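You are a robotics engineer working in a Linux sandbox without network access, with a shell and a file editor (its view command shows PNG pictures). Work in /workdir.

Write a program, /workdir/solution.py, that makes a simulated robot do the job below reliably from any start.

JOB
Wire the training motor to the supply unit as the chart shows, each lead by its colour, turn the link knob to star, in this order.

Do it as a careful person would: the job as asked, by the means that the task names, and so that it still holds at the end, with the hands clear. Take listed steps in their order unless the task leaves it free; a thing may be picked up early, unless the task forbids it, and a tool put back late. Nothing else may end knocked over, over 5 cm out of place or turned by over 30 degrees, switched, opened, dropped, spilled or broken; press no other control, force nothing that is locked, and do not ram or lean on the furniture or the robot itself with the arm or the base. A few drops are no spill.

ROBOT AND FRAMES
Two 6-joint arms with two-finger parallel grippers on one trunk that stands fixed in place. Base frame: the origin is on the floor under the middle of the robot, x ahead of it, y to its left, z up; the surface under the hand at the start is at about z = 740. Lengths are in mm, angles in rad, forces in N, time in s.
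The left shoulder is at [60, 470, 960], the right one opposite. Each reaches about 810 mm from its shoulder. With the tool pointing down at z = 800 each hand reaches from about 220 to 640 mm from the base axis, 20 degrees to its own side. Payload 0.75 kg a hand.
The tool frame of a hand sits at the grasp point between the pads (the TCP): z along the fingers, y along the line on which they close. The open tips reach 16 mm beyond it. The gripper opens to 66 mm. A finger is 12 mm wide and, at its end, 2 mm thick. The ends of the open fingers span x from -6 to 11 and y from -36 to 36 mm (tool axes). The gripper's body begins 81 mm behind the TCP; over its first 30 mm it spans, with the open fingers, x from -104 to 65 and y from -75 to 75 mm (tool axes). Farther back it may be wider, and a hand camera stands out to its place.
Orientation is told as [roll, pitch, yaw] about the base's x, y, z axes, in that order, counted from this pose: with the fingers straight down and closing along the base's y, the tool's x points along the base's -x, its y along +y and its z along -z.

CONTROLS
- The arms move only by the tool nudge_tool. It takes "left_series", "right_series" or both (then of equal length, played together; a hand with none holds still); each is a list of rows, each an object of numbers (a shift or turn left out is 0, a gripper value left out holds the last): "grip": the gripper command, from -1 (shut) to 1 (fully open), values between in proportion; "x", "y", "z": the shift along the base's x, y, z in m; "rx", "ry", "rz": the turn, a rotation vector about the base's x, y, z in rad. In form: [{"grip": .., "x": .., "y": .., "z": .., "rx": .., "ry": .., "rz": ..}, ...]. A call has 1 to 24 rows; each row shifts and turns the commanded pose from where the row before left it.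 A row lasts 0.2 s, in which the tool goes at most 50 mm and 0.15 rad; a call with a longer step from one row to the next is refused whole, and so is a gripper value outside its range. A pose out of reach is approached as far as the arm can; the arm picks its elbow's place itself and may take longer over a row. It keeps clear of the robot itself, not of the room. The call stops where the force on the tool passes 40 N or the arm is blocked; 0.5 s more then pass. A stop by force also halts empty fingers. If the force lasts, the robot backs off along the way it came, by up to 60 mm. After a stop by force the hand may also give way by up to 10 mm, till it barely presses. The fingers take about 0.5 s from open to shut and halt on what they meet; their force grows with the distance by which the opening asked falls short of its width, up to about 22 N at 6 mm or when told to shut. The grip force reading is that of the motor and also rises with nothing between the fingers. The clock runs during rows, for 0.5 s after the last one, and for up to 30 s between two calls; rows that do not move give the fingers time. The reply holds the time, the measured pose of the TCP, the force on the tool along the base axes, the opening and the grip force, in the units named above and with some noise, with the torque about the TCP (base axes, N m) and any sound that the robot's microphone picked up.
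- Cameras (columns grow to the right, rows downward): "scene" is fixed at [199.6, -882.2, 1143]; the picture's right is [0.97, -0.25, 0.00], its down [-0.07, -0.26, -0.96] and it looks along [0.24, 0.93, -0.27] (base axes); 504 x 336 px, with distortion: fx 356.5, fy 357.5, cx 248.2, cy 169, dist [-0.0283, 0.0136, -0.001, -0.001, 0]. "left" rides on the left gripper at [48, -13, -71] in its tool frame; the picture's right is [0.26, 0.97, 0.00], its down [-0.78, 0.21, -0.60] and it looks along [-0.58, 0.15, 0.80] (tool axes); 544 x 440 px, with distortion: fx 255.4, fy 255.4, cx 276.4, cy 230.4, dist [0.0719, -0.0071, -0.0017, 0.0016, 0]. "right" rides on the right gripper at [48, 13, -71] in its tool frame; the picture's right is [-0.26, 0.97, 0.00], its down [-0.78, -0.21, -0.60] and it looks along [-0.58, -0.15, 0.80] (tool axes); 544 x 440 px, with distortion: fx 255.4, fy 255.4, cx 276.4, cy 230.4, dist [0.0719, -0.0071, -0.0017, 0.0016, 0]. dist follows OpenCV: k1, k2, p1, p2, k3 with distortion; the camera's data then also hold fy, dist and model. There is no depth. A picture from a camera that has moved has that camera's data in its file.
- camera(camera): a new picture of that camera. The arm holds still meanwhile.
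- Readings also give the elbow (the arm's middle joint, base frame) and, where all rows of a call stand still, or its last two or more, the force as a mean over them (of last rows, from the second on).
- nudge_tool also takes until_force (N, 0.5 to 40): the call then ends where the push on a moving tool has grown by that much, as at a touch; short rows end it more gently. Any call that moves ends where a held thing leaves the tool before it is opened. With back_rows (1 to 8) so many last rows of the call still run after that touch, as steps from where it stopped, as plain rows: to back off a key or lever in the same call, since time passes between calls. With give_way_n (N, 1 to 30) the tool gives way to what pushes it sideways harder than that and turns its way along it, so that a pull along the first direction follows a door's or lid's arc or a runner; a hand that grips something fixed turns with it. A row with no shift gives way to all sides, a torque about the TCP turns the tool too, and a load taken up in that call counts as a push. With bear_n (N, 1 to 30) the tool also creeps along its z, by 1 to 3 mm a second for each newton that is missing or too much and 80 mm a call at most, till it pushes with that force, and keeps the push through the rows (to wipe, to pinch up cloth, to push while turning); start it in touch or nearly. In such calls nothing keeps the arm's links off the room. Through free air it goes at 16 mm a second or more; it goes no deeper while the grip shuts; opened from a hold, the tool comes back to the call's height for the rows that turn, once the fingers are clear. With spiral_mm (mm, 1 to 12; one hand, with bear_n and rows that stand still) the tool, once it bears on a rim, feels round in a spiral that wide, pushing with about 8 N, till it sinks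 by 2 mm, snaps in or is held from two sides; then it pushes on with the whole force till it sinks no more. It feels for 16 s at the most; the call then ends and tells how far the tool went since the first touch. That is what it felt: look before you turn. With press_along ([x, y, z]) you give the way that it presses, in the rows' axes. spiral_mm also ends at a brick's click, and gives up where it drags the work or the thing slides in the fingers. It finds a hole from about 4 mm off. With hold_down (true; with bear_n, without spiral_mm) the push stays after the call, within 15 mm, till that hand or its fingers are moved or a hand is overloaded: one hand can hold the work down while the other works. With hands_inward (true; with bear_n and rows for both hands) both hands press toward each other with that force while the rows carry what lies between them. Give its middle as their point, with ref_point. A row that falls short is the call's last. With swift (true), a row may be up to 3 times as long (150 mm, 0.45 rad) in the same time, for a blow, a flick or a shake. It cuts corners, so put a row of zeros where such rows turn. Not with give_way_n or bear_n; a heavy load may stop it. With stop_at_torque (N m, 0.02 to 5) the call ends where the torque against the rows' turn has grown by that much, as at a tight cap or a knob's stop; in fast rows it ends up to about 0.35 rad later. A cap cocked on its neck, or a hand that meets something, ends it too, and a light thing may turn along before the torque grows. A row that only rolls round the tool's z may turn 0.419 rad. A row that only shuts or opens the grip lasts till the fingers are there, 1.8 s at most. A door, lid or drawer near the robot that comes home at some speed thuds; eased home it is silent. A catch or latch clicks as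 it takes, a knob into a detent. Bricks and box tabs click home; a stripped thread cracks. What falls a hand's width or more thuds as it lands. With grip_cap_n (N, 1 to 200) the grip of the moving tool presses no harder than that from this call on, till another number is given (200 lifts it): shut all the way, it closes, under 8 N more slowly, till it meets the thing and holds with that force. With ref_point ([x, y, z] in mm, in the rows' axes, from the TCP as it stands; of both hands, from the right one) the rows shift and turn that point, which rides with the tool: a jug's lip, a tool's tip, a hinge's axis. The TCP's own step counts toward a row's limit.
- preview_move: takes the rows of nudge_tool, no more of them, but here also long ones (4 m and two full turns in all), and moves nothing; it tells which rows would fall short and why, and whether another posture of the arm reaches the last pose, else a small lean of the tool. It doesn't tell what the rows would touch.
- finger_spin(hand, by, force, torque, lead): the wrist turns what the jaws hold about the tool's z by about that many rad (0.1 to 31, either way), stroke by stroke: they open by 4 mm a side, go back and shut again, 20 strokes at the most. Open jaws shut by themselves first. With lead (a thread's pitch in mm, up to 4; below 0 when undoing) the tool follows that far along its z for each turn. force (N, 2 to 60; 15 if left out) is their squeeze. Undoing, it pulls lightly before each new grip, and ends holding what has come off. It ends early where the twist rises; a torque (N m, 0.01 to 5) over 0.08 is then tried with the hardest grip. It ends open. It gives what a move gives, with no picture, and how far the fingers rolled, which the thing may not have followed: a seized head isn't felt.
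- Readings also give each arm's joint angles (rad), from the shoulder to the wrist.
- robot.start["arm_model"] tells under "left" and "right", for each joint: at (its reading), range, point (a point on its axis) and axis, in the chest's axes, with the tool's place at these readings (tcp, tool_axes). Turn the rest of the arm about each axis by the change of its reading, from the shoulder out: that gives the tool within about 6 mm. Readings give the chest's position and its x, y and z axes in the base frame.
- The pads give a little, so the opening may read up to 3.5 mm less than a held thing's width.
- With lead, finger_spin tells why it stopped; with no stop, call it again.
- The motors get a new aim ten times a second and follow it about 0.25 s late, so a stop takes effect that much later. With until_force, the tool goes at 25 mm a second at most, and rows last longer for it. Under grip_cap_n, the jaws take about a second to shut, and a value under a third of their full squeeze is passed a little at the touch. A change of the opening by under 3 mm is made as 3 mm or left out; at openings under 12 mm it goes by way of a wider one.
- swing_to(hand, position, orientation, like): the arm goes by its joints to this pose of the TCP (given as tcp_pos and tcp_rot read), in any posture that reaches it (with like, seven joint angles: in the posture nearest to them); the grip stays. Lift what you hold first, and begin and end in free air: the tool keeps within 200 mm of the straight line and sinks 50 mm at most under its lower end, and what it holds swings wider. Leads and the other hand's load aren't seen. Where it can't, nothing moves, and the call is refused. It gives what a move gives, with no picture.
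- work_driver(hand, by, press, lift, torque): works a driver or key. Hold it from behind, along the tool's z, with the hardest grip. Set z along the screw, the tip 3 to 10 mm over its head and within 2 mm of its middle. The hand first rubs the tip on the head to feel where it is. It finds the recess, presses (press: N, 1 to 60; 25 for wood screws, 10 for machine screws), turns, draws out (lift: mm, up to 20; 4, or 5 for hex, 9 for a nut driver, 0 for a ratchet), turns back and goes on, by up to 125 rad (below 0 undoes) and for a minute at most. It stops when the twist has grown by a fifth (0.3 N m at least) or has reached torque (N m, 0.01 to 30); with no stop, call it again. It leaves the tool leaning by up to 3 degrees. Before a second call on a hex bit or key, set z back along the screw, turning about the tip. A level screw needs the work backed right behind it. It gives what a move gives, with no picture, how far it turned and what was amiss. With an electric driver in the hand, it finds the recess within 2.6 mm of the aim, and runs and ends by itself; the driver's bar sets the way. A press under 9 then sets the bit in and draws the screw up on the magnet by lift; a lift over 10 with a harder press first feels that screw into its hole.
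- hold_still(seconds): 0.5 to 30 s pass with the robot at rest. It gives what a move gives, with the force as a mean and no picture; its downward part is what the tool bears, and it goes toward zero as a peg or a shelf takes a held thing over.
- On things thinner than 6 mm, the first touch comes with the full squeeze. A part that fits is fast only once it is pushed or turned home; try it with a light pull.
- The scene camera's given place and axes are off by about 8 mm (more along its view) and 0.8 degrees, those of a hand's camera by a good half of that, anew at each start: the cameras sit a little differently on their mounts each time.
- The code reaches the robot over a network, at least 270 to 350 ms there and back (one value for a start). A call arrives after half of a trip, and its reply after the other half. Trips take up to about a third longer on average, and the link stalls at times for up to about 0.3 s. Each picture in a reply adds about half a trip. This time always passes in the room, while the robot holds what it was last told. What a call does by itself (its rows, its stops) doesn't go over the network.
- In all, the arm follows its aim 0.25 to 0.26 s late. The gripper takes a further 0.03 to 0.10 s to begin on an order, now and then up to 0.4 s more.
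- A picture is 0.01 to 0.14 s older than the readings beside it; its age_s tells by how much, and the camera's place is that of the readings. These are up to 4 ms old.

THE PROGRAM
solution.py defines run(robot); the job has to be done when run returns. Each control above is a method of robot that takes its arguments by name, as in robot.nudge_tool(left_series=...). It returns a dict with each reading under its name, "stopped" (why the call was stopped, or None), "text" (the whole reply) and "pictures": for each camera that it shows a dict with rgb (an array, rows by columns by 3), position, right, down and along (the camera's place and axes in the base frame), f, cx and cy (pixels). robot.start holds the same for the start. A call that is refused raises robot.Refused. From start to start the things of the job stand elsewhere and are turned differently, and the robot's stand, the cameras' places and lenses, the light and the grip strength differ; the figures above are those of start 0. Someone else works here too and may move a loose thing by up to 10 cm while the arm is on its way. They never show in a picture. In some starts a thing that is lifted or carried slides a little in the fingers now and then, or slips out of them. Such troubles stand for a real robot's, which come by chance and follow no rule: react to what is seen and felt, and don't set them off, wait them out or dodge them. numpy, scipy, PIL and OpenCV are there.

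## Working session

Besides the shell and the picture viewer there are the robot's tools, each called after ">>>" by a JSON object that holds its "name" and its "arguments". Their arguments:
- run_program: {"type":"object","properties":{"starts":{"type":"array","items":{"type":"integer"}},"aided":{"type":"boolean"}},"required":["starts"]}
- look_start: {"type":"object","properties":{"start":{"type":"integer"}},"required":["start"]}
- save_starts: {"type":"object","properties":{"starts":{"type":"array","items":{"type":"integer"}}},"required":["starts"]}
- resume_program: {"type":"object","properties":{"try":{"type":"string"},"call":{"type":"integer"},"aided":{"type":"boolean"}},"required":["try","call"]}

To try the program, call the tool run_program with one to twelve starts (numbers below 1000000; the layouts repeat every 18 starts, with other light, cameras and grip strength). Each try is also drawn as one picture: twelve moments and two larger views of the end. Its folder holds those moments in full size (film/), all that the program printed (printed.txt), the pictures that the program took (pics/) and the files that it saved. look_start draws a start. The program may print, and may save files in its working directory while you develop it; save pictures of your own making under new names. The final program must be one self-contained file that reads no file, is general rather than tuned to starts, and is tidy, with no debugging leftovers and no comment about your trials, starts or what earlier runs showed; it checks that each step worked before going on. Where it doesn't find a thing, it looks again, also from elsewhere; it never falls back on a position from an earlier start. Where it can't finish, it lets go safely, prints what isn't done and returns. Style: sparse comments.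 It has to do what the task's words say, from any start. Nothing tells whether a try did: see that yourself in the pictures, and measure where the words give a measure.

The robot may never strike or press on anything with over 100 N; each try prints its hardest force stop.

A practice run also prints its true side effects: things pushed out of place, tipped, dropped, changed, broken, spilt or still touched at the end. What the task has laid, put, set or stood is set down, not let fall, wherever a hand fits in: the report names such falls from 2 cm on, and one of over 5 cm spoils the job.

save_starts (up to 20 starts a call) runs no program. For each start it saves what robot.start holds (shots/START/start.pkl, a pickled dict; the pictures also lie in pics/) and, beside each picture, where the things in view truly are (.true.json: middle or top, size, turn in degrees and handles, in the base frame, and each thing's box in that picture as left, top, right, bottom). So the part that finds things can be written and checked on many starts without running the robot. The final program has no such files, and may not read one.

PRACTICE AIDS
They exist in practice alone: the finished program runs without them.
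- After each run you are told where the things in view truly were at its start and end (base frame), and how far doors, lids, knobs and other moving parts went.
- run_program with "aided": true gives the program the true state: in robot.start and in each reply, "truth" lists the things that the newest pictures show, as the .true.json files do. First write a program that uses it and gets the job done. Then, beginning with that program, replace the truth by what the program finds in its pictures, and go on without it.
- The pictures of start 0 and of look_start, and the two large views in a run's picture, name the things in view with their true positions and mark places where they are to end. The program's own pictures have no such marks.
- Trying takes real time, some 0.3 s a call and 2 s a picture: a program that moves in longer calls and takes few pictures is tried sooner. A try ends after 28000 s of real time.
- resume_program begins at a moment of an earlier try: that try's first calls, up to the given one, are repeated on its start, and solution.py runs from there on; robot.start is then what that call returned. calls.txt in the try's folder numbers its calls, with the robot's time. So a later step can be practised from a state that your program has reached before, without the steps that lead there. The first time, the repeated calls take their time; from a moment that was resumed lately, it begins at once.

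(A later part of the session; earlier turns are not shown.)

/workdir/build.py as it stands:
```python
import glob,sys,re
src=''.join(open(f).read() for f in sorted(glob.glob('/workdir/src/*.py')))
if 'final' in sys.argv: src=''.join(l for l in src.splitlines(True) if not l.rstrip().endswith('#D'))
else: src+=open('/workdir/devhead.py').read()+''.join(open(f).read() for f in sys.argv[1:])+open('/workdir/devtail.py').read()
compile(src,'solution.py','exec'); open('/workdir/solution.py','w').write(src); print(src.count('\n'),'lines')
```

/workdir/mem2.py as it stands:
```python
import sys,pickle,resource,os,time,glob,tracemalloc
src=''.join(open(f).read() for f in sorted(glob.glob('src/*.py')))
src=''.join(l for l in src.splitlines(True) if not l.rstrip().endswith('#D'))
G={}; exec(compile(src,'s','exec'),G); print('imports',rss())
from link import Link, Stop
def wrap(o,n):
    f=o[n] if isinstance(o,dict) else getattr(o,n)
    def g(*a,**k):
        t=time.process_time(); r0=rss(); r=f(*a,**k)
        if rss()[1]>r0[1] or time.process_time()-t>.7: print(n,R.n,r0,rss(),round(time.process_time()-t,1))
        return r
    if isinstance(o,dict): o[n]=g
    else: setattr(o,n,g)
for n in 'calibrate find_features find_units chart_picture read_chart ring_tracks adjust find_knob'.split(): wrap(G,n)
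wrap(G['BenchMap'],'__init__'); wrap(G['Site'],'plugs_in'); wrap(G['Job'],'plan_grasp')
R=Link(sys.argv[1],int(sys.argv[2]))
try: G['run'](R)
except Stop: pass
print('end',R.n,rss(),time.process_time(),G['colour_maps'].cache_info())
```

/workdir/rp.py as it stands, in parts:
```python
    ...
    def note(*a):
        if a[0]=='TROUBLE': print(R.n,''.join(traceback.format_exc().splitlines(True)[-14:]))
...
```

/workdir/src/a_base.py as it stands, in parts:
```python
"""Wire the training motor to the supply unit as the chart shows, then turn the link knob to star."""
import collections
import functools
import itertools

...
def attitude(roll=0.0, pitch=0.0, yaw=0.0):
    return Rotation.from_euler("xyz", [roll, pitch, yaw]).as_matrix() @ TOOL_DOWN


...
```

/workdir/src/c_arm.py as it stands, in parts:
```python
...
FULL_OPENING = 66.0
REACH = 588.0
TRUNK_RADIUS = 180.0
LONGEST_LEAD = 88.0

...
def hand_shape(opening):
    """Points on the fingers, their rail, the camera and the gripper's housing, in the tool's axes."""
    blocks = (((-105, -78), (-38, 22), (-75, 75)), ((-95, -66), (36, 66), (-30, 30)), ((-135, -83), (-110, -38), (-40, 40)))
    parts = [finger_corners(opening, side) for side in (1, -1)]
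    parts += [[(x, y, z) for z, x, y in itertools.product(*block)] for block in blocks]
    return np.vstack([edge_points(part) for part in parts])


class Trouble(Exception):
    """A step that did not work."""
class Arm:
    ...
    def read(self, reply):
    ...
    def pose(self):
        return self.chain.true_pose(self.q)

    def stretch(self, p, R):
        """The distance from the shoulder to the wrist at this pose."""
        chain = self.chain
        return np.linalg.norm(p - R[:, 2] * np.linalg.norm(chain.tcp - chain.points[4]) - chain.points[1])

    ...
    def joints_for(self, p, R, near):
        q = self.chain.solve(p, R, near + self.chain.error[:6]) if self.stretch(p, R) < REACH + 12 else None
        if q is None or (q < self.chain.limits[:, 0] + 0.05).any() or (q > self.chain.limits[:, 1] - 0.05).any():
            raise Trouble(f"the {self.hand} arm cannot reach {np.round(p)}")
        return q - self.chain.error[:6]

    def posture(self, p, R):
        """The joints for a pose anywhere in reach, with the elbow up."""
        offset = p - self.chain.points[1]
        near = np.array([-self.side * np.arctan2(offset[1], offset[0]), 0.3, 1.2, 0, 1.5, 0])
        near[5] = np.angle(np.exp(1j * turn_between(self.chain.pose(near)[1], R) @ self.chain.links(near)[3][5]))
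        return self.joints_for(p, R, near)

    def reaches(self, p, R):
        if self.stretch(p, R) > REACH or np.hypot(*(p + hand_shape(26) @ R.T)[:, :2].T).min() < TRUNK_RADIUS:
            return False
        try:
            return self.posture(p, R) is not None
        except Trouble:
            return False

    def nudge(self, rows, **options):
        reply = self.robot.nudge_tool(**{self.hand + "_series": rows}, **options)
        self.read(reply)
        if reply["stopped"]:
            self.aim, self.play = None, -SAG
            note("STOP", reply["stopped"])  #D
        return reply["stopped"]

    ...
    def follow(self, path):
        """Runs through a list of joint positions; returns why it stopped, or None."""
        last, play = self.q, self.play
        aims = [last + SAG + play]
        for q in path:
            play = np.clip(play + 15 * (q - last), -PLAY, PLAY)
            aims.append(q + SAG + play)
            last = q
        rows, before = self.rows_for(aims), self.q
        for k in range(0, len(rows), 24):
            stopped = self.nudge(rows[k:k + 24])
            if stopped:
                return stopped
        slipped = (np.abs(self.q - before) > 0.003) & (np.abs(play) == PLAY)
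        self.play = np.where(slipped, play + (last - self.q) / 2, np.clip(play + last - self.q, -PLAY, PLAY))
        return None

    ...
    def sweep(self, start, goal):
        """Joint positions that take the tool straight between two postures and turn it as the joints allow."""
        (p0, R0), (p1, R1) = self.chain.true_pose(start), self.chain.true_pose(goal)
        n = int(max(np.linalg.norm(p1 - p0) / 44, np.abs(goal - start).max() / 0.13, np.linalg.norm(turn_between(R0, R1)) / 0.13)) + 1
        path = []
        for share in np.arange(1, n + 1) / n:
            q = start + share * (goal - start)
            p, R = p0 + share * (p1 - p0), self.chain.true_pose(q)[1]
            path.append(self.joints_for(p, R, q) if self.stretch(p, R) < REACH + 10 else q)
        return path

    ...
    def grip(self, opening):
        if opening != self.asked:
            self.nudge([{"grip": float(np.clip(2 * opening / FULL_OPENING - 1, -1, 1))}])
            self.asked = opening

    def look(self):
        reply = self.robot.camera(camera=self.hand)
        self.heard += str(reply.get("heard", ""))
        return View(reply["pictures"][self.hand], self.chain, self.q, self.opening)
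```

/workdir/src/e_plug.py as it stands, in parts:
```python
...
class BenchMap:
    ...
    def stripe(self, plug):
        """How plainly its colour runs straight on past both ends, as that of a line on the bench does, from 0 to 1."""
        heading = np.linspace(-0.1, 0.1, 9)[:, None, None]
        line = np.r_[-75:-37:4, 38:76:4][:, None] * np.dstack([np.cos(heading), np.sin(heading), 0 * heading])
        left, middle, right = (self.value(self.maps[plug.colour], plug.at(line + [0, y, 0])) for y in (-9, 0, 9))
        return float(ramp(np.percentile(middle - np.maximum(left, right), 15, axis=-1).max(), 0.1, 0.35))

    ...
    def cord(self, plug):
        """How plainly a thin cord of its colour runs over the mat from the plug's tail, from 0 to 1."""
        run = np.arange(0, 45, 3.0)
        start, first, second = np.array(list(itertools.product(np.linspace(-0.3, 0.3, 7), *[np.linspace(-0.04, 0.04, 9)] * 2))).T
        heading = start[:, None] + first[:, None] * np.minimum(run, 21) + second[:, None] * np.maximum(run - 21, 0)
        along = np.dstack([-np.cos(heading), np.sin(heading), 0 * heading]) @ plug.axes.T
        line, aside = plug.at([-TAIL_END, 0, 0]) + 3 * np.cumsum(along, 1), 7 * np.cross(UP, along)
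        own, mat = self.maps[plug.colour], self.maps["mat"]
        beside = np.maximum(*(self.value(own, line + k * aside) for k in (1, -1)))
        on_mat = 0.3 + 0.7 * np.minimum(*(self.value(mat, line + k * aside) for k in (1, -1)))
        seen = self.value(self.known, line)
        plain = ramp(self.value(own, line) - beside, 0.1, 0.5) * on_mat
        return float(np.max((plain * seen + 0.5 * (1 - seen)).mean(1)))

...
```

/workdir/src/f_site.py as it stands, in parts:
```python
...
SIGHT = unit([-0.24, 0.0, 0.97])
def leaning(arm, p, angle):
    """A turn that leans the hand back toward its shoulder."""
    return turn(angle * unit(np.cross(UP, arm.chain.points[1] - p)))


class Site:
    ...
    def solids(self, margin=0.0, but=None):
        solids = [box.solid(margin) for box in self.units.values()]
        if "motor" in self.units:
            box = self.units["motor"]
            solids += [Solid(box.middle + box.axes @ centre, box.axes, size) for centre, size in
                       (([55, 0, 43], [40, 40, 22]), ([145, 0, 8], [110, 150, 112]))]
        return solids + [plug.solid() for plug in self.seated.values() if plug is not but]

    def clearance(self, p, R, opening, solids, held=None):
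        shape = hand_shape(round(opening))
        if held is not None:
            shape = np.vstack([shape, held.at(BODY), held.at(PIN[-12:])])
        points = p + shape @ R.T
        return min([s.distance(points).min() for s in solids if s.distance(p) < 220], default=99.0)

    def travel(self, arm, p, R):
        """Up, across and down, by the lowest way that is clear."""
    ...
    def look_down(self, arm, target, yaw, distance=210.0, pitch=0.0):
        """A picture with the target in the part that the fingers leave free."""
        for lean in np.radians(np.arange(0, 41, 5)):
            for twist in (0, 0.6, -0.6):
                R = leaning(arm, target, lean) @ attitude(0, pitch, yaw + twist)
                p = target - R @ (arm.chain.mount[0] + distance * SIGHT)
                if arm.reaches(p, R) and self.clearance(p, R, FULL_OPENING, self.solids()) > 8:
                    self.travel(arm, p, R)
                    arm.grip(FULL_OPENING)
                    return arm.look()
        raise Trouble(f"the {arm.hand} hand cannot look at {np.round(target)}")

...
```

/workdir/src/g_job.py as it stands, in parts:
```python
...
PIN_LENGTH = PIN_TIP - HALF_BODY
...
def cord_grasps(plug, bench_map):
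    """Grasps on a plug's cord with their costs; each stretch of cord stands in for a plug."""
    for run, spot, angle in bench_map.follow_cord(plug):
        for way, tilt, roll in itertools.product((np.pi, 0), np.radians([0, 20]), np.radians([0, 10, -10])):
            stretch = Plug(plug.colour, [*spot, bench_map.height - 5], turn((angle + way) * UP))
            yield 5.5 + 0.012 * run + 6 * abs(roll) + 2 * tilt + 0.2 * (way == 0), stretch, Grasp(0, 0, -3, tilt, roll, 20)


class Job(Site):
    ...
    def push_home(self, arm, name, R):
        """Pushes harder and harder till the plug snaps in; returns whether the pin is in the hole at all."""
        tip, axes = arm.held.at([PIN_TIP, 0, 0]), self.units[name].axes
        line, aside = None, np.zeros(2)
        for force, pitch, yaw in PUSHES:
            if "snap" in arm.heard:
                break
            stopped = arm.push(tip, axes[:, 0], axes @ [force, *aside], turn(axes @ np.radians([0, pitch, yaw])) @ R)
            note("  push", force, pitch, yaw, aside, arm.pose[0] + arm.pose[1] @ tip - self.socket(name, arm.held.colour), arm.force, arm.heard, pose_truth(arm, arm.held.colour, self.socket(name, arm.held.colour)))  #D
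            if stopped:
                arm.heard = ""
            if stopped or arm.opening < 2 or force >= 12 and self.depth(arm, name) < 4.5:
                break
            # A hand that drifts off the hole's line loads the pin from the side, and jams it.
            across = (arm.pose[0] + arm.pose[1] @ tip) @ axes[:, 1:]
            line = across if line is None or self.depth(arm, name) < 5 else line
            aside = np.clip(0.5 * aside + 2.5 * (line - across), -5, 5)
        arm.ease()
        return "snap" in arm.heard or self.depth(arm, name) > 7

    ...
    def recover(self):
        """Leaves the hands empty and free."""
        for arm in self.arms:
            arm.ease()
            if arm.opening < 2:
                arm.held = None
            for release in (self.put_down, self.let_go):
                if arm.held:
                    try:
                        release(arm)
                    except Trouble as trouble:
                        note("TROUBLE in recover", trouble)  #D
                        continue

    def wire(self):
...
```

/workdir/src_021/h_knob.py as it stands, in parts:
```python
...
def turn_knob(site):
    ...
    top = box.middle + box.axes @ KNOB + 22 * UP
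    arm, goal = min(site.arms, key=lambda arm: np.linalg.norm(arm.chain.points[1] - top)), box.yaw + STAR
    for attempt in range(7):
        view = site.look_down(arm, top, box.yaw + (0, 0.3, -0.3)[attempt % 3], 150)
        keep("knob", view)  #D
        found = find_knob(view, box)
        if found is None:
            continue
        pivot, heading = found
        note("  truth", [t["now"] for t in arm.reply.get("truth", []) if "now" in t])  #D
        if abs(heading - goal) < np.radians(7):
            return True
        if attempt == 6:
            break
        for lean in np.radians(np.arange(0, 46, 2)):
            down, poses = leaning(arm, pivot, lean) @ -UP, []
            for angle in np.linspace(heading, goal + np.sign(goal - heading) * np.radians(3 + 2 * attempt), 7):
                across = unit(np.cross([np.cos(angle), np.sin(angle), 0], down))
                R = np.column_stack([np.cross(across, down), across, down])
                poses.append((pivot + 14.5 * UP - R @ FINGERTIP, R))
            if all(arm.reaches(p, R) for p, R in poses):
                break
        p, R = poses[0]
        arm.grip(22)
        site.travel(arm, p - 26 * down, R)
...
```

```bash
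cd /workdir && python - <<'EOF'
s=open('src/c_arm.py').read()
s=s.replace("TRUNK_RADIUS = 180.0\n","TRUNK_FRONT, TRUNK_TOP, SHOULDER_FRONT = 186.0, 852.0, 140.0\n")
a=s.index("    def reaches(self, p, R):"); b=s.index("    def nudge(self")
s=s[:a]+'''    def reaches(self, p, R):
        """Whether the arm takes this pose with its wrist bent and its hand clear of the robot's body."""
        try:
            q = self.posture(p, R)
        except Trouble:
            return False
        place, axes = self.chain.pose(q)
        x, _, z = (place + hand_shape(26) @ axes.T).T
        return self.stretch(p, R) <= REACH and q[4] > 0.25 and np.all(x > np.where(z < TRUNK_TOP, TRUNK_FRONT, SHOULDER_FRONT))

'''+s[b:]
s=s.replace('''            path.append(self.joints_for(p, R, q) if self.stretch(p, R) < REACH + 10 else q)
''','''            with contextlib.suppress(Trouble):
                q = self.joints_for(p, R, q)
            path.append(q)
''')
open('src/c_arm.py','w').write(s)
s=open('src/a_base.py').read()
s=s.replace("import collections\n","import collections\nimport contextlib\n")
open('src/a_base.py','w').write(s)
s=open('src/f_site.py').read()
a=s.index("        for lean in np.radians(np.arange(0, 41, 5)):"); b=s.index('        raise Trouble(f"the {arm.hand} hand cannot look at')
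s=s[:a]+'''        options = itertools.product(np.radians(np.arange(0, 41, 5)), 0.6 * np.arange(4, -5, -1))
        for lean, twist in sorted(options, key=lambda option: option[0] + 0.15 * option[1] ** 2):
            R = leaning(arm, target, lean) @ attitude(0, pitch, yaw + twist)
            p = target - R @ (arm.chain.mount[0] + distance * SIGHT)
            if arm.reaches(p, R) and self.clearance(p, R, FULL_OPENING, self.solids()) > 8:
                self.travel(arm, p, R)
                arm.grip(FULL_OPENING)
                return arm.look()
'''+s[b:]
open('src/f_site.py','w').write(s)
s=open('src/g_job.py').read()
s=s.replace("np.radians([0, 10, -10])):","np.radians([0, 10, -10, 20, -20])):")
s=s.replace('''            if stopped:
                arm.heard = ""
            if stopped or arm.opening < 2 or force >= 12 and self.depth(arm, name) < 4.5:
                break
''','''            # After a stop by force the arm backs off, and may draw the plug out again.
            if "force" in (stopped or ""):
                arm.heard = ""
            depth = self.depth(arm, name)
            if stopped or arm.opening < 2 or depth > PIN_LENGTH + 3.5 or force >= 12 and depth < 4.5:
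                break
''')
s=s.replace("line = across if line is None or self.depth(arm, name) < 5 else line","line = across if line is None or depth < 5 else line")
s=s.replace('''                if arm.held:
                    try:
                        release(arm)
                    except Trouble as trouble:
                        note("TROUBLE in recover", trouble)  #D
                        continue
''','''                if arm.held:
                    with contextlib.suppress(Trouble):
                        release(arm)
''')
open('src/g_job.py','w').write(s)
EOF
awk -F'[][]' '$2>=186 && $2<=222 || $2>=250 && $2<=280' runs/023_start9/log.txt | grep -v survey | cut -c1-200
```

```text
[188] SEATED motor black T[ 522 -180  788] t90
[188] TASK brown motor right 15.0 [ 382.46 -442.26  746.03]
[191] view 50 above brown
[191] grasp right 0.38 (True, array([-4. ,  0. , -2.8]), array([15.,  0.]), 26)
[194] view 51 near brown
[194] near [ 382.93 -444.52  744.71] 5.45 [ 0.07 -2.  ] 0.99 1.0 T[ 383 -453  746] e[-0.9  0.5 -1.3]
[197]   down [-0.27  1.15  0.38] [-4.2 -0.3  2.7]
[198] shut 12.0 [-2.67 -0.   13.91] 14.82 T[ 385 -453  747] e[-2.6  0.5 -2.3]
[201] view 52 held brown
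[201] hold 12.0 1.0 [-1.44 -0.21  3.25] 2.02 T[ 481 -215  784] e[-3.7  4.1 -0.1]
[201] ring [-0.    0.26 -0.04] roll -0.0 443.15
[202]   in 12 [1.36 1.93 0.13] T[ 496 -217  794] t93
[203]   in 6 [ 0.71 -0.71  0.9 ] T[ 501 -221  792] t93
[204]   in 2 [ 0.47  0.12 -0.2 ] T[ 504 -220  788] t92
[205]   in -1.5 [-0.25 -0.02  0.05] T[ 506 -221  787] t93
[206]   push 5 0 0 [0. 0.] [ 2.73 -0.03  0.21] [-8.9 -3.   1.1]  T[ 508 -220  788] t92
[207]   push 9 0 0 [0. 0.] [2.86 0.06 0.22] [-14.9  -4.4  -0.9]  T[ 508 -220  788] t92
[208]   push 12 0 0 [0. 0.] [3.07 0.09 0.18] [-18.5  -5.   -2.2]  T[ 508 -220  788] t92
[209] MISSED
[210] view 53 missed brown
[211] STOP stopped in row 2 (right hand): it sank and bears again, or is held from two sides; the commanded pose is now the measured one
[211] felt 12.53 T[ 517 -220  788] t91 stopped in row 2 (right hand): it sank and bears again, or is held from two sides; the commanded pose is now the measured one
[212]   push 5 0 0 [0. 0.] [12.72  0.66 -0.67] [-6.6 -0.1  3.3]  T[ 517 -220  787] t92
[213]   push 9 0 0 [0. 0.] [13.09  0.6  -0.72] [-12.9  -1.4   1.7]  T[ 518 -220  787] t92
[214]   push 12 0 0 [0.15 0.13] [13.5   0.8  -0.88] [-14.6  -1.8   0.7]  T[ 518 -220  787] t92
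[215]   push 15 -0.7 0 [-0.24  0.58] [17.92  0.59  0.69] [-15.9  -0.9  -0.3] snap T[ 522 -220  788] t91
[218] SEATED motor brown T[ 522 -220  788] t90
[218] TASK grey motor right 15.0 [ 309.03 -303.72  745.54]
[221] view 54 above grey
[221] grasp right 0.38 (True, array([-4. ,  0. , -2.8]), array([15.,  0.]), 26)
[251] view 58 near blue
[251] near [ 375.07 -379.66  744.71] 5.4 [ 0.32 -1.44] 1.0 1.0 T[ 378 -387  746] e[-2.4 -0.6 -1.2]
[254]   down [-0.19 -0.01  0.19] [0.8 1.3 3.7]
[255] shut 12.0 [-2.27  0.   13.92] 14.82 T[ 378 -388  747] e[-2.4  0.4 -2.2]
[258] view 59 held blue
[258] hold 12.0 1.0 [-1.41  0.13  1.38] 0.63 T[ 484 -295  785] e[-2.3  4.2 -1. ]
[258] ring [-0.01  0.51  0.19] roll -0.0 402.75
[259]   in 12 [-1.58  0.85  0.03] T[ 493 -298  795] t90
[260]   in 6 [ 0.19 -0.71  0.24] T[ 500 -300  792] t90
[261]   in 2 [ 1.59  0.18 -0.57] T[ 504 -300  789] t90
[262]   in -1.5 [ 0.54 -0.69  0.97] T[ 506 -301  788] t90
[263]   push 5 0 0 [0. 0.] [ 2.64 -0.7   0.14] [-9.9 -2.2 -0.1]  T[ 507 -301  789] t90
[264]   push 9 0 0 [0. 0.] [3.   0.13 0.59] [-13.7  -1.8  -2.2]  T[ 507 -300  789] t90
[265]   push 12 0 0 [0. 0.] [3.06 0.04 0.49] [-19.4  -3.1  -2.1]  T[ 507 -300  789] t90
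[266] MISSED
[267] view 60 missed blue
[268] STOP stopped in row 2 (right hand): it sank and bears again, or is held from two sides; the commanded pose is now the measured one
[268] felt 12.4 T[ 517 -299  788] t89 stopped in row 2 (right hand): it sank and bears again, or is held from two sides; the commanded pose is now the measured one
[269]   push 5 0 0 [0. 0.] [13.57  0.82 -1.8 ] [-9.   0.6  5. ]  T[ 518 -299  788] t90
[270]   push 9 0 0 [0. 0.] [17.9   0.98 -0.67] [-9.8 -1.1 -2. ] snap T[ 522 -300  788] t90
[273] SEATED motor blue T[ 522 -300  788] t90
```

```bash
cd /workdir && python - <<'EOF'
s=open('src/e_plug.py').read()
s=s.replace('''        heading = np.linspace(-0.1, 0.1, 9)[:, None, None]
        line = np.r_[-75:-37:4, 38:76:4][:, None] * np.dstack([np.cos(heading), np.sin(heading), 0 * heading])''','''        angle = np.linspace(-0.1, 0.1, 9)[:, None, None]
        line = np.r_[-75:-37:4, 38:76:4][:, None] * np.dstack([np.cos(angle), np.sin(angle), 0 * angle])''')
s=s.replace('''        heading = start[:, None] + first''','''        angle = start[:, None] + first''')
s=s.replace("np.dstack([-np.cos(heading), np.sin(heading), 0 * heading])","np.dstack([-np.cos(angle), np.sin(angle), 0 * angle])")
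open('src/e_plug.py','w').write(s)
s=open('src/h_knob.py').read()
s=s.replace("pivot, heading = found","pivot, pointing = found").replace("abs(heading - goal)","abs(pointing - goal)").replace("np.linspace(heading, goal + np.sign(goal - heading)","np.linspace(pointing, goal + np.sign(goal - pointing)")
open('src/h_knob.py','w').write(s)
EOF
grep -n "heading" src/*.py | cut -c1-150; python build.py; python mem2.py 023_start3 100 | tail -2
```

```text
src/a_base.py:41:def heading(axes):
src/e_plug.py:136:        """Places along the plug's cord where it is plain to see: how far from the tail, the place, the heading."""
src/e_plug.py:138:        tracks, totals = np.array([[[*plug.at([-TAIL_END, 0, 0])[:2], heading(plug.axes) + np.pi, 0]]]), np.zeros(1)
src/g_job.py:132:            view = self.look_down(arm, plug.place, *((0.0, 290.0, -0.15) if lost else (heading(plug.axes),)))
src/g_job.py:204:        held, yaw = arm.held, heading(arm.pose[1] @ arm.held.axes)
src/h_knob.py:12:    """The knob's pivot and the heading of its stripe; None where it is not plain to see."""
1855 lines
plan_grasp 64 (249, 263) (249, 263) 1.1
end 101 (249, 263) 40.61358654 CacheInfo(hits=944, misses=89, maxsize=3, currsize=3)
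```

>>> {"name": "run_program", "arguments": {"starts": [1,3,5,9,12,15,17,4,6,14], "aided": true}}

```text
start 1: the program ran to its end; ended at 2432 s after 1377 calls; force stops 0; side effects: none; picture: runs/027_start1/film.png
truly, at the start (base frame, mm): brown lead middle [373.0, -125.0, 743.0]; brown plug middle [394.0, 135.0, 746.0], turned 27.0 degrees; brown plug middle [358.0, -387.0, 746.0], turned 156.0 degrees; black lead middle [493.0, -144.0, 745.0]; black plug middle [511.0, 116.0, 746.0], turned -91.0 degrees; black plug middle [478.0, -406.0, 746.0], turned 51.0 degrees; grey lead middle [372.0, 39.0, 744.0]; grey plug middle [391.0, 298.0, 746.0], turned 7.0 degrees; grey plug middle [381.0, -221.0, 747.0], turned -87.0 degrees; blue lead middle [489.0, -3.0, 743.0]; blue plug middle [522.0, 250.0, 746.0], turned 95.0 degrees; blue plug middle [431.0, -249.0, 746.0], turned 169.0 degrees; green lead middle [470.0, 47.0, 743.0]; green plug middle [441.0, 307.0, 746.0], turned 108.0 degrees; green plug middle [511.0, -212.0, 746.0], turned 63.0 degrees; link knob middle [582.0, -170.0, 830.0], turned to -45.0 degrees (shut -45.0, open 45.0)
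truly, at the end (base frame, mm): brown lead middle [462.0, -48.0, 799.0]; brown plug middle [521.0, 160.0, 788.0], turned -88.0 degrees; brown plug middle [521.0, -170.0, 788.0], turned 89.0 degrees; black lead middle [442.0, -47.0, 765.0]; black plug middle [522.0, 120.0, 788.0], turned 1.0 degrees; black plug middle [522.0, -130.0, 788.0], turned 167.0 degrees; grey lead middle [432.0, 5.0, 786.0]; grey plug middle [522.0, 80.0, 788.0], turned -83.0 degrees; grey plug middle [494.0, -161.0, 762.0], turned 16.0 degrees; blue lead middle [456.0, -62.0, 762.0]; blue plug middle [522.0, 40.0, 788.0], turned -91.0 degrees; blue plug middle [522.0, -250.0, 788.0], turned 90.0 degrees; green lead middle [473.0, -95.0, 800.0]; green plug middle [522.0, 0.0, 788.0], turned -90.0 degrees; green plug middle [522.0, -90.0, 788.0], turned -118.0 degrees; link knob middle [582.0, -170.0, 830.0], turned to -45.0 degrees (shut -45.0, open 45.0)
truly, parts that move: link knob turns from -45 (shut) to 45 (open) degrees: -45 at the start, -45 to -45 on the way, -45 at the end
Not done: the grey lead is not home in the motor's socket.
Not done: the knob is not at star.

start 3: the program ran to its end; ended at 643 s after 370 calls; force stops 0; side effects: none; picture: runs/027_start3/film.png
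truly, at the start (base frame, mm): brown lead middle [390.0, -14.0, 743.0]; brown plug middle [391.0, 249.0, 746.0], turned 123.0 degrees; brown plug middle [389.0, -275.0, 746.0], turned -171.0 degrees; black lead middle [471.0, -75.0, 743.0]; black plug middle [467.0, 187.0, 747.0], turned -92.0 degrees; black plug middle [476.0, -337.0, 746.0], turned 72.0 degrees; grey lead middle [375.0, -110.0, 743.0]; grey plug middle [360.0, 152.0, 746.0], turned 63.0 degrees; grey plug middle [392.0, -371.0, 746.0], turned 57.0 degrees; blue lead middle [459.0, 22.0, 743.0]; blue plug middle [488.0, 283.0, 746.0], turned 102.0 degrees; blue plug middle [430.0, -238.0, 746.0], turned 12.0 degrees; green lead middle [334.0, -37.0, 743.0]; green plug middle [342.0, 225.0, 746.0], turned 131.0 degrees; green plug middle [328.0, -299.0, 746.0], turned 110.0 degrees; link knob middle [582.0, -170.0, 830.0], turned to -45.0 degrees (shut -45.0, open 45.0)
truly, at the end (base frame, mm): brown lead middle [410.0, -6.0, 763.0]; brown plug middle [522.0, 160.0, 788.0], turned -79.0 degrees; brown plug middle [522.0, -170.0, 788.0], turned -139.0 degrees; black lead middle [405.0, -27.0, 762.0]; black plug middle [522.0, 120.0, 788.0], turned -80.0 degrees; black plug middle [522.0, -130.0, 788.0], turned -86.0 degrees; grey lead middle [402.0, -64.0, 762.0]; grey plug middle [522.0, 80.0, 788.0], turned -87.0 degrees; grey plug middle [522.0, -210.0, 788.0], turned 82.0 degrees; blue lead middle [419.0, -86.0, 760.0]; blue plug middle [522.0, 40.0, 788.0], turned -89.0 degrees; blue plug middle [522.0, -250.0, 788.0], turned -89.0 degrees; green lead middle [383.0, -47.0, 763.0]; green plug middle [522.0, 0.0, 788.0], turned -90.0 degrees; green plug middle [522.0, -90.0, 788.0], turned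 -160.0 degrees; link knob middle [582.0, -170.0, 830.0], turned to 45.0 degrees (shut -45.0, open 45.0)
truly, parts that move: link knob turns from -45 (shut) to 45 (open) degrees: -45 at the start, -45 to 45 on the way, 45 at the end
Done: the motor is wired and the knob is at star.

start 5: the program ran to its end; ended at 879 s after 490 calls; force stops 0; side effects: none; picture: runs/027_start5/film.png
truly, at the start (base frame, mm): brown lead middle [308.0, -47.0, 743.0]; brown plug middle [346.0, 211.0, 746.0], turned -156.0 degrees; brown plug middle [284.0, -307.0, 746.0], turned -153.0 degrees; black lead middle [372.0, -45.0, 743.0]; black plug middle [401.0, 215.0, 746.0], turned 69.0 degrees; black plug middle [342.0, -306.0, 746.0], turned 24.0 degrees; grey lead middle [237.0, -21.0, 743.0]; grey plug middle [233.0, 241.0, 746.0], turned 51.0 degrees; grey plug middle [242.0, -283.0, 746.0], turned 47.0 degrees; blue lead middle [435.0, 117.0, 743.0]; blue plug middle [429.0, 379.0, 746.0], turned 88.0 degrees; blue plug middle [441.0, -145.0, 746.0], turned 64.0 degrees; green lead middle [391.0, 98.0, 745.0]; green plug middle [382.0, 354.0, 746.0], turned 1.0 degrees; green plug middle [335.0, -143.0, 747.0], turned -126.0 degrees; link knob middle [532.0, -70.0, 830.0], turned to -45.0 degrees (shut -45.0, open 45.0)
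truly, at the end (base frame, mm): brown lead middle [385.0, 100.0, 776.0]; brown plug middle [472.0, 260.0, 788.0], turned 8.0 degrees; black lead middle [345.0, 99.0, 762.0]; black plug middle [472.0, 220.0, 788.0], turned 12.0 degrees; grey lead middle [351.0, 34.0, 764.0]; grey plug middle [472.0, 180.0, 788.0], turned 68.0 degrees; blue lead middle [405.0, 15.0, 759.0]; blue plug middle [472.0, 140.0, 788.0], turned -98.0 degrees; green lead middle [391.0, 18.0, 760.0]; green plug middle [472.0, 100.0, 788.0], turned -22.0 degrees; link knob middle [532.0, -70.0, 830.0], turned to 45.0 degrees (shut -45.0, open 45.0); relay middle [310.0, -485.0, 758.0], turned -78.0 degrees; fuse middle [280.0, -565.0, 765.0], turned -78.0 degrees; scrap tray middle [455.0, 530.0, 755.0], turned -90.0 degrees; yellow tray middle [490.0, -445.0, 755.0], turned -90.0 degrees
truly, parts that move: link knob turns from -45 (shut) to 45 (open) degrees: -45 at the start, -45 to 45 on the way, 45 at the end
Done: the motor is wired and the knob is at star.

start 9: the program ran to its end; ended at 709 s after 395 calls; force stops 0; side effects: none; picture: runs/027_start9/film.png
truly, at the start (base frame, mm): brown lead middle [412.0, -193.0, 743.0]; brown plug middle [441.0, 68.0, 746.0], turned 123.0 degrees; brown plug middle [383.0, -453.0, 746.0], turned 123.0 degrees; black lead middle [466.0, -106.0, 743.0]; black plug middle [456.0, 156.0, 746.0], turned 49.0 degrees; black plug middle [475.0, -368.0, 746.0], turned 58.0 degrees; grey lead middle [314.0, -53.0, 743.0]; grey plug middle [315.0, 209.0, 746.0], turned 33.0 degrees; grey plug middle [312.0, -314.0, 746.0], turned 30.0 degrees; blue lead middle [391.0, -87.0, 743.0]; blue plug middle [408.0, 175.0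, 746.0], turned 83.0 degrees; blue plug middle [375.0, -348.0, 746.0], turned 58.0 degrees; green lead middle [338.0, -141.0, 743.0]; green plug middle [361.0, 120.0, 746.0], turned 119.0 degrees; green plug middle [311.0, -401.0, 746.0], turned 106.0 degrees; link knob middle [582.0, -220.0, 830.0], turned to -45.0 degrees (shut -45.0, open 45.0)
truly, at the end (base frame, mm): brown lead middle [411.0, -59.0, 762.0]; brown plug middle [522.0, 110.0, 788.0], turned -93.0 degrees; brown plug middle [522.0, -220.0, 788.0], turned -84.0 degrees; black lead middle [401.0, -53.0, 761.0]; black plug middle [522.0, 70.0, 788.0], turned -166.0 degrees; black plug middle [522.0, -180.0, 788.0], turned -117.0 degrees; grey lead middle [399.0, -117.0, 767.0]; grey plug middle [522.0, 30.0, 788.0], turned -91.0 degrees; grey plug middle [522.0, -260.0, 788.0], turned -118.0 degrees; blue lead middle [402.0, -153.0, 761.0]; blue plug middle [522.0, -10.0, 788.0], turned -90.0 degrees; blue plug middle [522.0, -300.0, 788.0], turned -90.0 degrees; green lead middle [384.0, -100.0, 761.0]; green plug middle [522.0, -50.0, 788.0], turned -90.0 degrees; green plug middle [522.0, -140.0, 788.0], turned -101.0 degrees; link knob middle [582.0, -220.0, 830.0], turned to 45.0 degrees (shut -45.0, open 45.0)
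truly, parts that move: link knob turns from -45 (shut) to 45 (open) degrees: -45 at the start, -45 to 45 on the way, 45 at the end
Done: the motor is wired and the knob is at star.

start 12: the program ran to its end; ended at 635 s after 372 calls; force stops 0; side effects: none; picture: runs/027_start12/film.png
truly, at the start (base frame, mm): brown lead middle [349.0, -14.0, 743.0]; brown plug middle [364.0, 247.0, 746.0], turned 126.0 degrees; brown plug middle [334.0, -276.0, 746.0], turned 126.0 degrees; black lead middle [489.0, 134.0, 743.0]; black plug middle [507.0, 395.0, 746.0], turned 43.0 degrees; black plug middle [471.0, -128.0, 746.0], turned 52.0 degrees; grey lead middle [291.0, 83.0, 743.0]; grey plug middle [292.0, 345.0, 746.0], turned 50.0 degrees; grey plug middle [291.0, -179.0, 746.0], turned 46.0 degrees; blue lead middle [434.0, 62.0, 743.0]; blue plug middle [488.0, 318.0, 746.0], turned 75.0 degrees; blue plug middle [381.0, -194.0, 746.0], turned 50.0 degrees; green lead middle [337.0, 62.0, 743.0]; green plug middle [351.0, 323.0, 746.0], turned 130.0 degrees; green plug middle [324.0, -200.0, 746.0], turned 109.0 degrees; link knob middle [582.0, -20.0, 830.0], turned to -45.0 degrees (shut -45.0, open 45.0)
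truly, at the end (base frame, mm): brown lead middle [410.0, 145.0, 767.0]; brown plug middle [522.0, 310.0, 788.0], turned -34.0 degrees; brown plug middle [522.0, -20.0, 788.0], turned -90.0 degrees; black lead middle [396.0, 142.0, 760.0]; black plug middle [522.0, 270.0, 788.0], turned 63.0 degrees; black plug middle [522.0, 20.0, 788.0], turned -90.0 degrees; grey lead middle [400.0, 84.0, 765.0]; grey plug middle [522.0, 230.0, 788.0], turned 65.0 degrees; grey plug middle [522.0, -60.0, 788.0], turned -95.0 degrees; blue lead middle [402.0, 51.0, 762.0]; blue plug middle [522.0, 190.0, 788.0], turned -15.0 degrees; blue plug middle [522.0, -100.0, 788.0], turned 103.0 degrees; green lead middle [383.0, 104.0, 764.0]; green plug middle [522.0, 150.0, 788.0], turned 46.0 degrees; green plug middle [522.0, 60.0, 788.0], turned -90.0 degrees; link knob middle [582.0, -20.0, 830.0], turned to 45.0 degrees (shut -45.0, open 45.0)
truly, parts that move: link knob turns from -45 (shut) to 45 (open) degrees: -45 at the start, -45 to 45 on the way, 45 at the end
Done: the motor is wired and the knob is at star.

start 15: the program ran to its end; ended at 749 s after 418 calls; force stops 0; side effects: none; picture: runs/027_start15/film.png
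truly, at the start (base frame, mm): brown lead middle [455.0, 86.0, 743.0]; brown plug middle [420.0, 345.0, 746.0], turned 130.0 degrees; brown plug middle [490.0, -174.0, 746.0], turned 141.0 degrees; black lead middle [515.0, -6.0, 743.0]; black plug middle [507.0, 255.0, 746.0], turned 48.0 degrees; black plug middle [523.0, -269.0, 746.0], turned 57.0 degrees; grey lead middle [397.0, -80.0, 743.0]; grey plug middle [406.0, 181.0, 746.0], turned 12.0 degrees; grey plug middle [388.0, -337.0, 746.0], turned -44.0 degrees; blue lead middle [434.0, 3.0, 743.0]; blue plug middle [404.0, 261.0, 746.0], turned 116.0 degrees; blue plug middle [449.0, -258.0, 746.0], turned 81.0 degrees; green lead middle [377.0, -124.0, 743.0]; green plug middle [348.0, 135.0, 746.0], turned -165.0 degrees; green plug middle [431.0, -378.0, 746.0], turned 47.0 degrees; link knob middle [582.0, -120.0, 830.0], turned to -45.0 degrees (shut -45.0, open 45.0)
truly, at the end (base frame, mm): brown lead middle [413.0, 47.0, 761.0]; brown plug middle [522.0, 210.0, 788.0], turned -82.0 degrees; brown plug middle [522.0, -120.0, 788.0], turned -84.0 degrees; black lead middle [502.0, 57.0, 751.0]; black plug middle [522.0, 170.0, 788.0], turned -144.0 degrees; black plug middle [520.0, -181.0, 746.0], turned -8.0 degrees; grey lead middle [380.0, -29.0, 754.0]; grey plug middle [522.0, 130.0, 788.0], turned -71.0 degrees; grey plug middle [399.0, -272.0, 746.0], turned -172.0 degrees; blue lead middle [402.0, -54.0, 761.0]; blue plug middle [522.0, 90.0, 788.0], turned -39.0 degrees; blue plug middle [522.0, -200.0, 788.0], turned -47.0 degrees; green lead middle [385.0, -10.0, 761.0]; green plug middle [522.0, 50.0, 788.0], turned -89.0 degrees; green plug middle [522.0, -40.0, 788.0], turned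 -90.0 degrees; yellow tray middle [540.0, -495.0, 755.0], turned -90.0 degrees
truly, parts that move: link knob turns from -45 (shut) to 45 (open) degrees: -45 at the start, -45 to -45 on the way, -45 at the end
CRASH

start 17: the program ran to its end; ended at 720 s after 421 calls; force stops 2, the hardest at 53 N; side effects: none; picture: runs/027_start17/film.png
truly, at the start (base frame, mm): brown lead middle [331.0, -24.0, 743.0]; brown plug middle [340.0, 236.0, 746.0], turned 19.0 degrees; brown plug middle [330.0, -285.0, 746.0], turned 116.0 degrees; black lead middle [373.0, -218.0, 743.0]; black plug middle [430.0, 36.0, 746.0], turned 8.0 degrees; black plug middle [315.0, -471.0, 746.0], turned -55.0 degrees; grey lead middle [262.0, -167.0, 743.0]; grey plug middle [255.0, 95.0, 746.0], turned 52.0 degrees; grey plug middle [270.0, -429.0, 746.0], turned 48.0 degrees; blue lead middle [350.0, -93.0, 744.0]; blue plug middle [359.0, 168.0, 746.0], turned 133.0 degrees; blue plug middle [388.0, -345.0, 747.0], turned -66.0 degrees; green lead middle [310.0, -132.0, 743.0]; green plug middle [309.0, 129.0, 746.0], turned 120.0 degrees; green plug middle [312.0, -395.0, 746.0], turned 138.0 degrees; link knob middle [532.0, -220.0, 830.0], turned to -45.0 degrees (shut -45.0, open 45.0)
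truly, at the end (base frame, mm): brown lead middle [360.0, -54.0, 766.0]; brown plug middle [472.0, 110.0, 788.0], turned 13.0 degrees; brown plug middle [472.0, -220.0, 788.0], turned -57.0 degrees; black lead middle [346.0, -63.0, 760.0]; black plug middle [472.0, 70.0, 788.0], turned -29.0 degrees; black plug middle [472.0, -180.0, 788.0], turned 116.0 degrees; grey lead middle [349.0, -116.0, 768.0]; grey plug middle [472.0, 30.0, 788.0], turned 78.0 degrees; grey plug middle [472.0, -260.0, 788.0], turned 14.0 degrees; blue lead middle [353.0, -148.0, 761.0]; blue plug middle [472.0, -10.0, 788.0], turned -89.0 degrees; blue plug middle [472.0, -300.0, 788.0], turned -47.0 degrees; green lead middle [334.0, -99.0, 762.0]; green plug middle [472.0, -50.0, 788.0], turned -90.0 degrees; green plug middle [472.0, -140.0, 788.0], turned 104.0 degrees; link knob middle [532.0, -220.0, 830.0], turned to 45.0 degrees (shut -45.0, open 45.0)
truly, parts that move: link knob turns from -45 (shut) to 45 (open) degrees: -45 at the start, -45 to 45 on the way, 45 at the end
Done: the motor is wired and the knob is at star.

start 4: the program ran to its end; ended at 774 s after 439 calls; force stops 0; side effects: none; picture: runs/027_start4/film.png
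truly, at the start (base frame, mm): brown lead middle [416.0, -166.0, 744.0]; brown plug middle [366.0, 86.0, 746.0], turned 103.0 degrees; brown plug middle [411.0, -426.0, 746.0], turned 114.0 degrees; black lead middle [431.0, -71.0, 744.0]; black plug middle [446.0, 187.0, 746.0], turned 150.0 degrees; black plug middle [431.0, -332.0, 746.0], turned 8.0 degrees; grey lead middle [252.0, -171.0, 743.0]; grey plug middle [235.0, 91.0, 746.0], turned 54.0 degrees; grey plug middle [271.0, -432.0, 746.0], turned 50.0 degrees; blue lead middle [365.0, -46.0, 743.0]; blue plug middle [348.0, 216.0, 746.0], turned 72.0 degrees; blue plug middle [384.0, -307.0, 746.0], turned 72.0 degrees; green lead middle [305.0, -126.0, 743.0]; green plug middle [275.0, 134.0, 746.0], turned 139.0 degrees; green plug middle [335.0, -387.0, 746.0], turned 118.0 degrees; link knob middle [532.0, -220.0, 830.0], turned to -45.0 degrees (shut -45.0, open 45.0)
truly, at the end (base frame, mm): brown lead middle [361.0, -59.0, 762.0]; brown plug middle [472.0, 110.0, 788.0], turned 8.0 degrees; brown plug middle [472.0, -220.0, 788.0], turned -60.0 degrees; black lead middle [352.0, -62.0, 763.0]; black plug middle [471.0, 70.0, 788.0], turned 67.0 degrees; black plug middle [472.0, -180.0, 788.0], turned 69.0 degrees; grey lead middle [351.0, -116.0, 762.0]; grey plug middle [472.0, 30.0, 788.0], turned -67.0 degrees; grey plug middle [472.0, -260.0, 788.0], turned 150.0 degrees; blue lead middle [352.0, -155.0, 761.0]; blue plug middle [472.0, -10.0, 788.0], turned -89.0 degrees; blue plug middle [472.0, -300.0, 788.0], turned -76.0 degrees; green lead middle [334.0, -95.0, 763.0]; green plug middle [472.0, -50.0, 788.0], turned -90.0 degrees; green plug middle [472.0, -140.0, 788.0], turned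 -166.0 degrees; scrap tray middle [455.0, 380.0, 755.0], turned -90.0 degrees
truly, parts that move: link knob turns from -45 (shut) to 45 (open) degrees: -45 at the start, -45 to 45 on the way, 45 at the end
Done: the motor is wired and the knob is at star.

start 6: the program ran to its end; ended at 752 s after 424 calls; force stops 0; side effects: none; picture: runs/027_start6/film.png
truly, at the start (base frame, mm): brown lead middle [375.0, -71.0, 743.0]; brown plug middle [365.0, 189.0, 746.0], turned 176.0 degrees; brown plug middle [375.0, -328.0, 746.0], turned -8.0 degrees; black lead middle [494.0, -25.0, 743.0]; black plug middle [435.0, 229.0, 747.0], turned -70.0 degrees; black plug middle [534.0, -284.0, 746.0], turned 81.0 degrees; grey lead middle [373.0, -121.0, 745.0]; grey plug middle [409.0, 136.0, 746.0], turned -40.0 degrees; grey plug middle [341.0, -378.0, 746.0], turned -180.0 degrees; blue lead middle [454.0, 99.0, 743.0]; blue plug middle [480.0, 360.0, 746.0], turned 114.0 degrees; blue plug middle [427.0, -161.0, 746.0], turned 44.0 degrees; green lead middle [385.0, 93.0, 744.0]; green plug middle [408.0, 352.0, 746.0], turned 105.0 degrees; green plug middle [297.0, -138.0, 747.0], turned -141.0 degrees; link knob middle [582.0, -120.0, 830.0], turned to -45.0 degrees (shut -45.0, open 45.0)
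truly, at the end (base frame, mm): brown lead middle [410.0, 47.0, 765.0]; brown plug middle [522.0, 210.0, 788.0], turned -70.0 degrees; brown plug middle [522.0, -120.0, 788.0], turned 35.0 degrees; black lead middle [402.0, 25.0, 760.0]; black plug middle [522.0, 170.0, 788.0], turned -43.0 degrees; black plug middle [522.0, -80.0, 788.0], turned 81.0 degrees; grey lead middle [401.0, -13.0, 764.0]; grey plug middle [522.0, 130.0, 788.0], turned -47.0 degrees; grey plug middle [522.0, -160.0, 788.0], turned -91.0 degrees; blue lead middle [429.0, -21.0, 764.0]; blue plug middle [522.0, 90.0, 788.0], turned 63.0 degrees; blue plug middle [522.0, -200.0, 788.0], turned -56.0 degrees; green lead middle [425.0, 65.0, 773.0]; green plug middle [522.0, 50.0, 788.0], turned -89.0 degrees; green plug middle [522.0, -40.0, 788.0], turned -90.0 degrees; link knob middle [582.0, -120.0, 830.0], turned to 45.0 degrees (shut -45.0, open 45.0)
truly, parts that move: link knob turns from -45 (shut) to 45 (open) degrees: -45 at the start, -45 to 45 on the way, 45 at the end
Done: the motor is wired and the knob is at star.

start 14: the program ran to its end; ended at 742 s after 425 calls; force stops 0; side effects: none; picture: runs/027_start14/film.png
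truly, at the start (base frame, mm): brown lead middle [488.0, -33.0, 743.0]; brown plug middle [499.0, 227.0, 746.0], turned 159.0 degrees; brown plug middle [513.0, -291.0, 746.0], turned 46.0 degrees; black lead middle [477.0, -109.0, 744.0]; black plug middle [490.0, 152.0, 746.0], turned -88.0 degrees; black plug middle [489.0, -369.0, 746.0], turned -178.0 degrees; grey lead middle [332.0, -186.0, 743.0]; grey plug middle [306.0, 74.0, 746.0], turned 9.0 degrees; grey plug middle [352.0, -445.0, 746.0], turned -170.0 degrees; blue lead middle [354.0, -129.0, 743.0]; blue plug middle [407.0, 127.0, 746.0], turned 84.0 degrees; blue plug middle [272.0, -376.0, 747.0], turned -118.0 degrees; green lead middle [320.0, -220.0, 744.0]; green plug middle [355.0, 37.0, 746.0], turned 30.0 degrees; green plug middle [281.0, -477.0, 746.0], turned 179.0 degrees; link knob middle [582.0, -220.0, 830.0], turned to -45.0 degrees (shut -45.0, open 45.0)
truly, at the end (base frame, mm): brown lead middle [439.0, -57.0, 761.0]; brown plug middle [522.0, 110.0, 788.0], turned -91.0 degrees; brown plug middle [522.0, -220.0, 788.0], turned -148.0 degrees; black lead middle [415.0, -87.0, 758.0]; black plug middle [522.0, 70.0, 788.0], turned -85.0 degrees; black plug middle [522.0, -180.0, 788.0], turned -174.0 degrees; grey lead middle [402.0, -123.0, 763.0]; grey plug middle [522.0, 30.0, 788.0], turned -90.0 degrees; grey plug middle [522.0, -260.0, 788.0], turned -157.0 degrees; blue lead middle [401.0, -156.0, 765.0]; blue plug middle [522.0, -10.0, 788.0], turned -89.0 degrees; blue plug middle [522.0, -300.0, 788.0], turned -104.0 degrees; green lead middle [384.0, -103.0, 762.0]; green plug middle [522.0, -50.0, 788.0], turned -90.0 degrees; green plug middle [522.0, -140.0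, 788.0], turned -124.0 degrees; link knob middle [582.0, -220.0, 830.0], turned to 45.0 degrees (shut -45.0, open 45.0)
truly, parts that move: link knob turns from -45 (shut) to 45 (open) degrees: -45 at the start, -45 to 45 on the way, 45 at the end
Done: the motor is wired and the knob is at star.
```

```bash
cd /workdir && grep -v "survey\|  push\|   in \|sockets" runs/027_start15/log.txt | awk -F'[][]' '$2>=62' | cut -c1-190 | tail -105
```

```text
[236] near [ 496.44 -188.89  749.13] 7.14 [-0.53  0.05] 1.0 1.0 T[ 493 -197  746] e[3.5 0.1 3.1]
[239]   down [ 0.83 -0.53 -1.32] [3.6 4.  6.4]
[240] shut 12.4 [-1.67  0.   13.07] 15.35 T[ 493 -198  747] e[2.3 1.1 1.9]
[243] view 57 held brown
[243] hold 12.2 1.0 [ 0.86 -0.57  0.78] 0.81 T[ 490 -113  791] e[3.4 1.1 2. ]
[243] ring [-0.    0.29  0.05] roll -0.0 515.4
[255] SEATED motor brown T[ 522 -120  788] t90
[255] TASK blue motor right 15.0 [ 459.15 -306.5   748.94]
[258] view 58 above blue
[258] grasp right 0.42 (True, array([-4. ,  0. , -2.8]), array([15.,  0.]), 26)
[261] view 59 near blue
[261] near [ 459.97 -308.15  746.61] 4.76 [ 1.69 -1.64] 1.0 1.0 T[ 458 -315  746] e[ 4.  -0.9  0.8]
[264]   down [-1.05  0.19  0.4 ] [-5.9 -2.1  3.6]
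[265] shut 12.2 [-2.98 -0.   14.8 ] 14.91 T[ 460 -315  747] e[ 2.6 -0.7 -0.2]
[268] view 60 held blue
[268] hold 12.2 1.0 [-0.5   0.26  2.2 ] 0.15 T[ 483 -194  789] e[4.8 1.1 1.8]
[268] ring [-0.    0.02  0.04] roll -0.0 459.47
[281] SEATED motor blue T[ 522 -200  788] t89
[303] loose black[335 126]1.36 black[ 525 -177]1.16 grey[ 367 -250]1.17
[303] TASK black supply left 15.0 [335.36 126.5  746.85]
[306] view 71 above black
[306] grasp left 1.84 (True, array([-4. ,  0. , -2.8]), array([15., -8.]), 18)
[309] view 72 near black
[309] near [333.16 125.36 748.16] 6.07 [-3.06  2.09] 1.0 1.0 T[326 131 747] e[1.7 0.1 0.7]
[313]   down [-4.15  0.73  7.74] [-1.7  0.8 26.2]
[313] TROUBLE the fingers do not get down beside the black plug
[313] TASK black supply left 15.0 [332.84 124.79 745.83]
[316] view 73 above black
[316] grasp left 3.96 (True, array([-4. ,  0. , -2.8]), array([15., -8.]), 21)
[319] view 74 near black
[319] near [333.83 128.18 749.71] 7.61 [-4.63 -3.33] 0.88 0.98 T[327 135 748] e[ 1.5 -0.9  1.1]
[322]   down [-0.58  0.12  0.15] [-4.4  5.2  2.2]
[323] shut 12.2 [-3.45 -0.   14.63] 14.79 T[325 133 748] e[3.1 0.8 1. ]
[327] view 75 held black
[327] hold 12.2 0.94 [ 1.24 -0.27 -0.12] 0.71 T[487 167 786] e[4.5 1.1 1.9]
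[327] ring [ 0.    0.05 -0.62] roll -0.0 476.03
[340] SEATED supply black T[522 170 788] t89
[362] loose black[ 524 -171]1.22 grey[ 367 -251]1.19
[362] TASK black motor right 15.0 [ 524.79 -171.25  749.17]
[364] view 86 above black
[364] grasp right inf None
[364] grasp left inf None
[364] grasp right inf None
[364] TROUBLE the black plug cannot be grasped where it lies
[364] TASK black motor right 15.0 [ 525.13 -172.35  748.62]
[366] view 87 above black
[366] grasp right inf None
[366] grasp left inf None
[366] grasp right inf None
[366] TROUBLE the black plug cannot be grasped where it lies
[366] TASK black motor right 15.0 [ 524.79 -172.78  747.79]
[368] view 88 above black
[368] grasp right inf None
[368] grasp left inf None
[368] grasp right inf None
[368] TROUBLE the black plug cannot be grasped where it lies
[368] TASK grey motor right 15.0 [ 367.67 -251.28  745.91]
[370] view 89 above grey
[370] grasp right 0.4 (True, array([-4. ,  0. , -2.8]), array([15.,  0.]), 26)
[373] view 90 near grey
[373] near [ 368.33 -256.01  742.88] 1.07 [ 1.68 -1.63] 0.87 0.89 T[ 366 -260  746] e[ 4.5 -3.7 -2.9]
[377]   down [-0.54  0.42  3.18] [-9.8 -6.2 17.2]
[377] TROUBLE the fingers do not get down beside the grey plug
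[377] TASK black motor right 15.0 [ 524.78 -173.04  747.07]
[380] view 91 above black
[380] grasp right inf None
[380] grasp left inf None
[380] grasp right inf None
[380] TROUBLE the black plug cannot be grasped where it lies
[380] TASK grey motor right 15.0 [ 368.09 -255.25  747.16]
[382] view 92 above grey
[382] grasp right 2.91 (True, array([-4. ,  0. , -2.8]), array([15.,  0.]), 26)
[385] view 93 near grey
[385] near [ 368.24 -256.43  742.61] 0.81 [ 0.97 -1.81] 0.82 0.78 T[ 366 -260  746] e[ 4.4 -4.1 -3.3]
[389]   down [-2.33  0.98  3.57] [-1.8  1.1 15.7]
[389] TROUBLE the fingers do not get down beside the grey plug
[389] TASK black motor right 15.0 [ 525.19 -172.96  747.12]
[392] view 94 above black
[392] grasp right inf None
[392] grasp left inf None
[392] grasp right inf None
[392] TROUBLE the black plug cannot be grasped where it lies
[392] TASK grey motor right 15.0 [ 367.05 -252.81  745.42]
[394] view 95 above grey
[394] grasp right 6.66 (True, array([-1. ,  2. , -2.8]), array([15.,  0.]), 21)
[394] grasp left inf None
[394] grasp right 5.68 (array([ 359.53, -212.54,  744.31]), array([ 0,  0, -3]), array([0., 0.]), 20)
[397] view 96 cord grey
[400] pinched [ 0.81 -0.77 -0.16] 2.4 [-1.6 -2.9  5.2]
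[402] put down [ 389.72 -226.73  747.89] 2.4
[404] TASK black motor right 15.0 [ 525.1  -173.12  747.28]
[407] view 97 above black
[407] grasp right inf None
[407] grasp left inf None
[407] grasp right inf None
[407] TROUBLE the black plug cannot be grasped where it lies
[407] TASK grey motor right 15.0 [ 389.72 -226.73  747.89]
[409] view 98 above grey
[411] view 99 above grey
[411] grasp right 0.43 (True, array([-4. ,  0. , -2.8]), array([15.,  0.]), 26)
[414] view 100 near grey
[414] near [ 400.72 -268.85  742.88] 1.05 [ 1.93 -1.46] 0.84 0.85 T[ 399 -272  746] e[ 4.3 -4.4 -2.9]
[418]   down [-0.56  0.18  3.36] [-5.3 -2.6 19.7]
[418] TROUBLE the fingers do not get down beside the grey plug
[418] CRASH Traceback (most recent call last):
```

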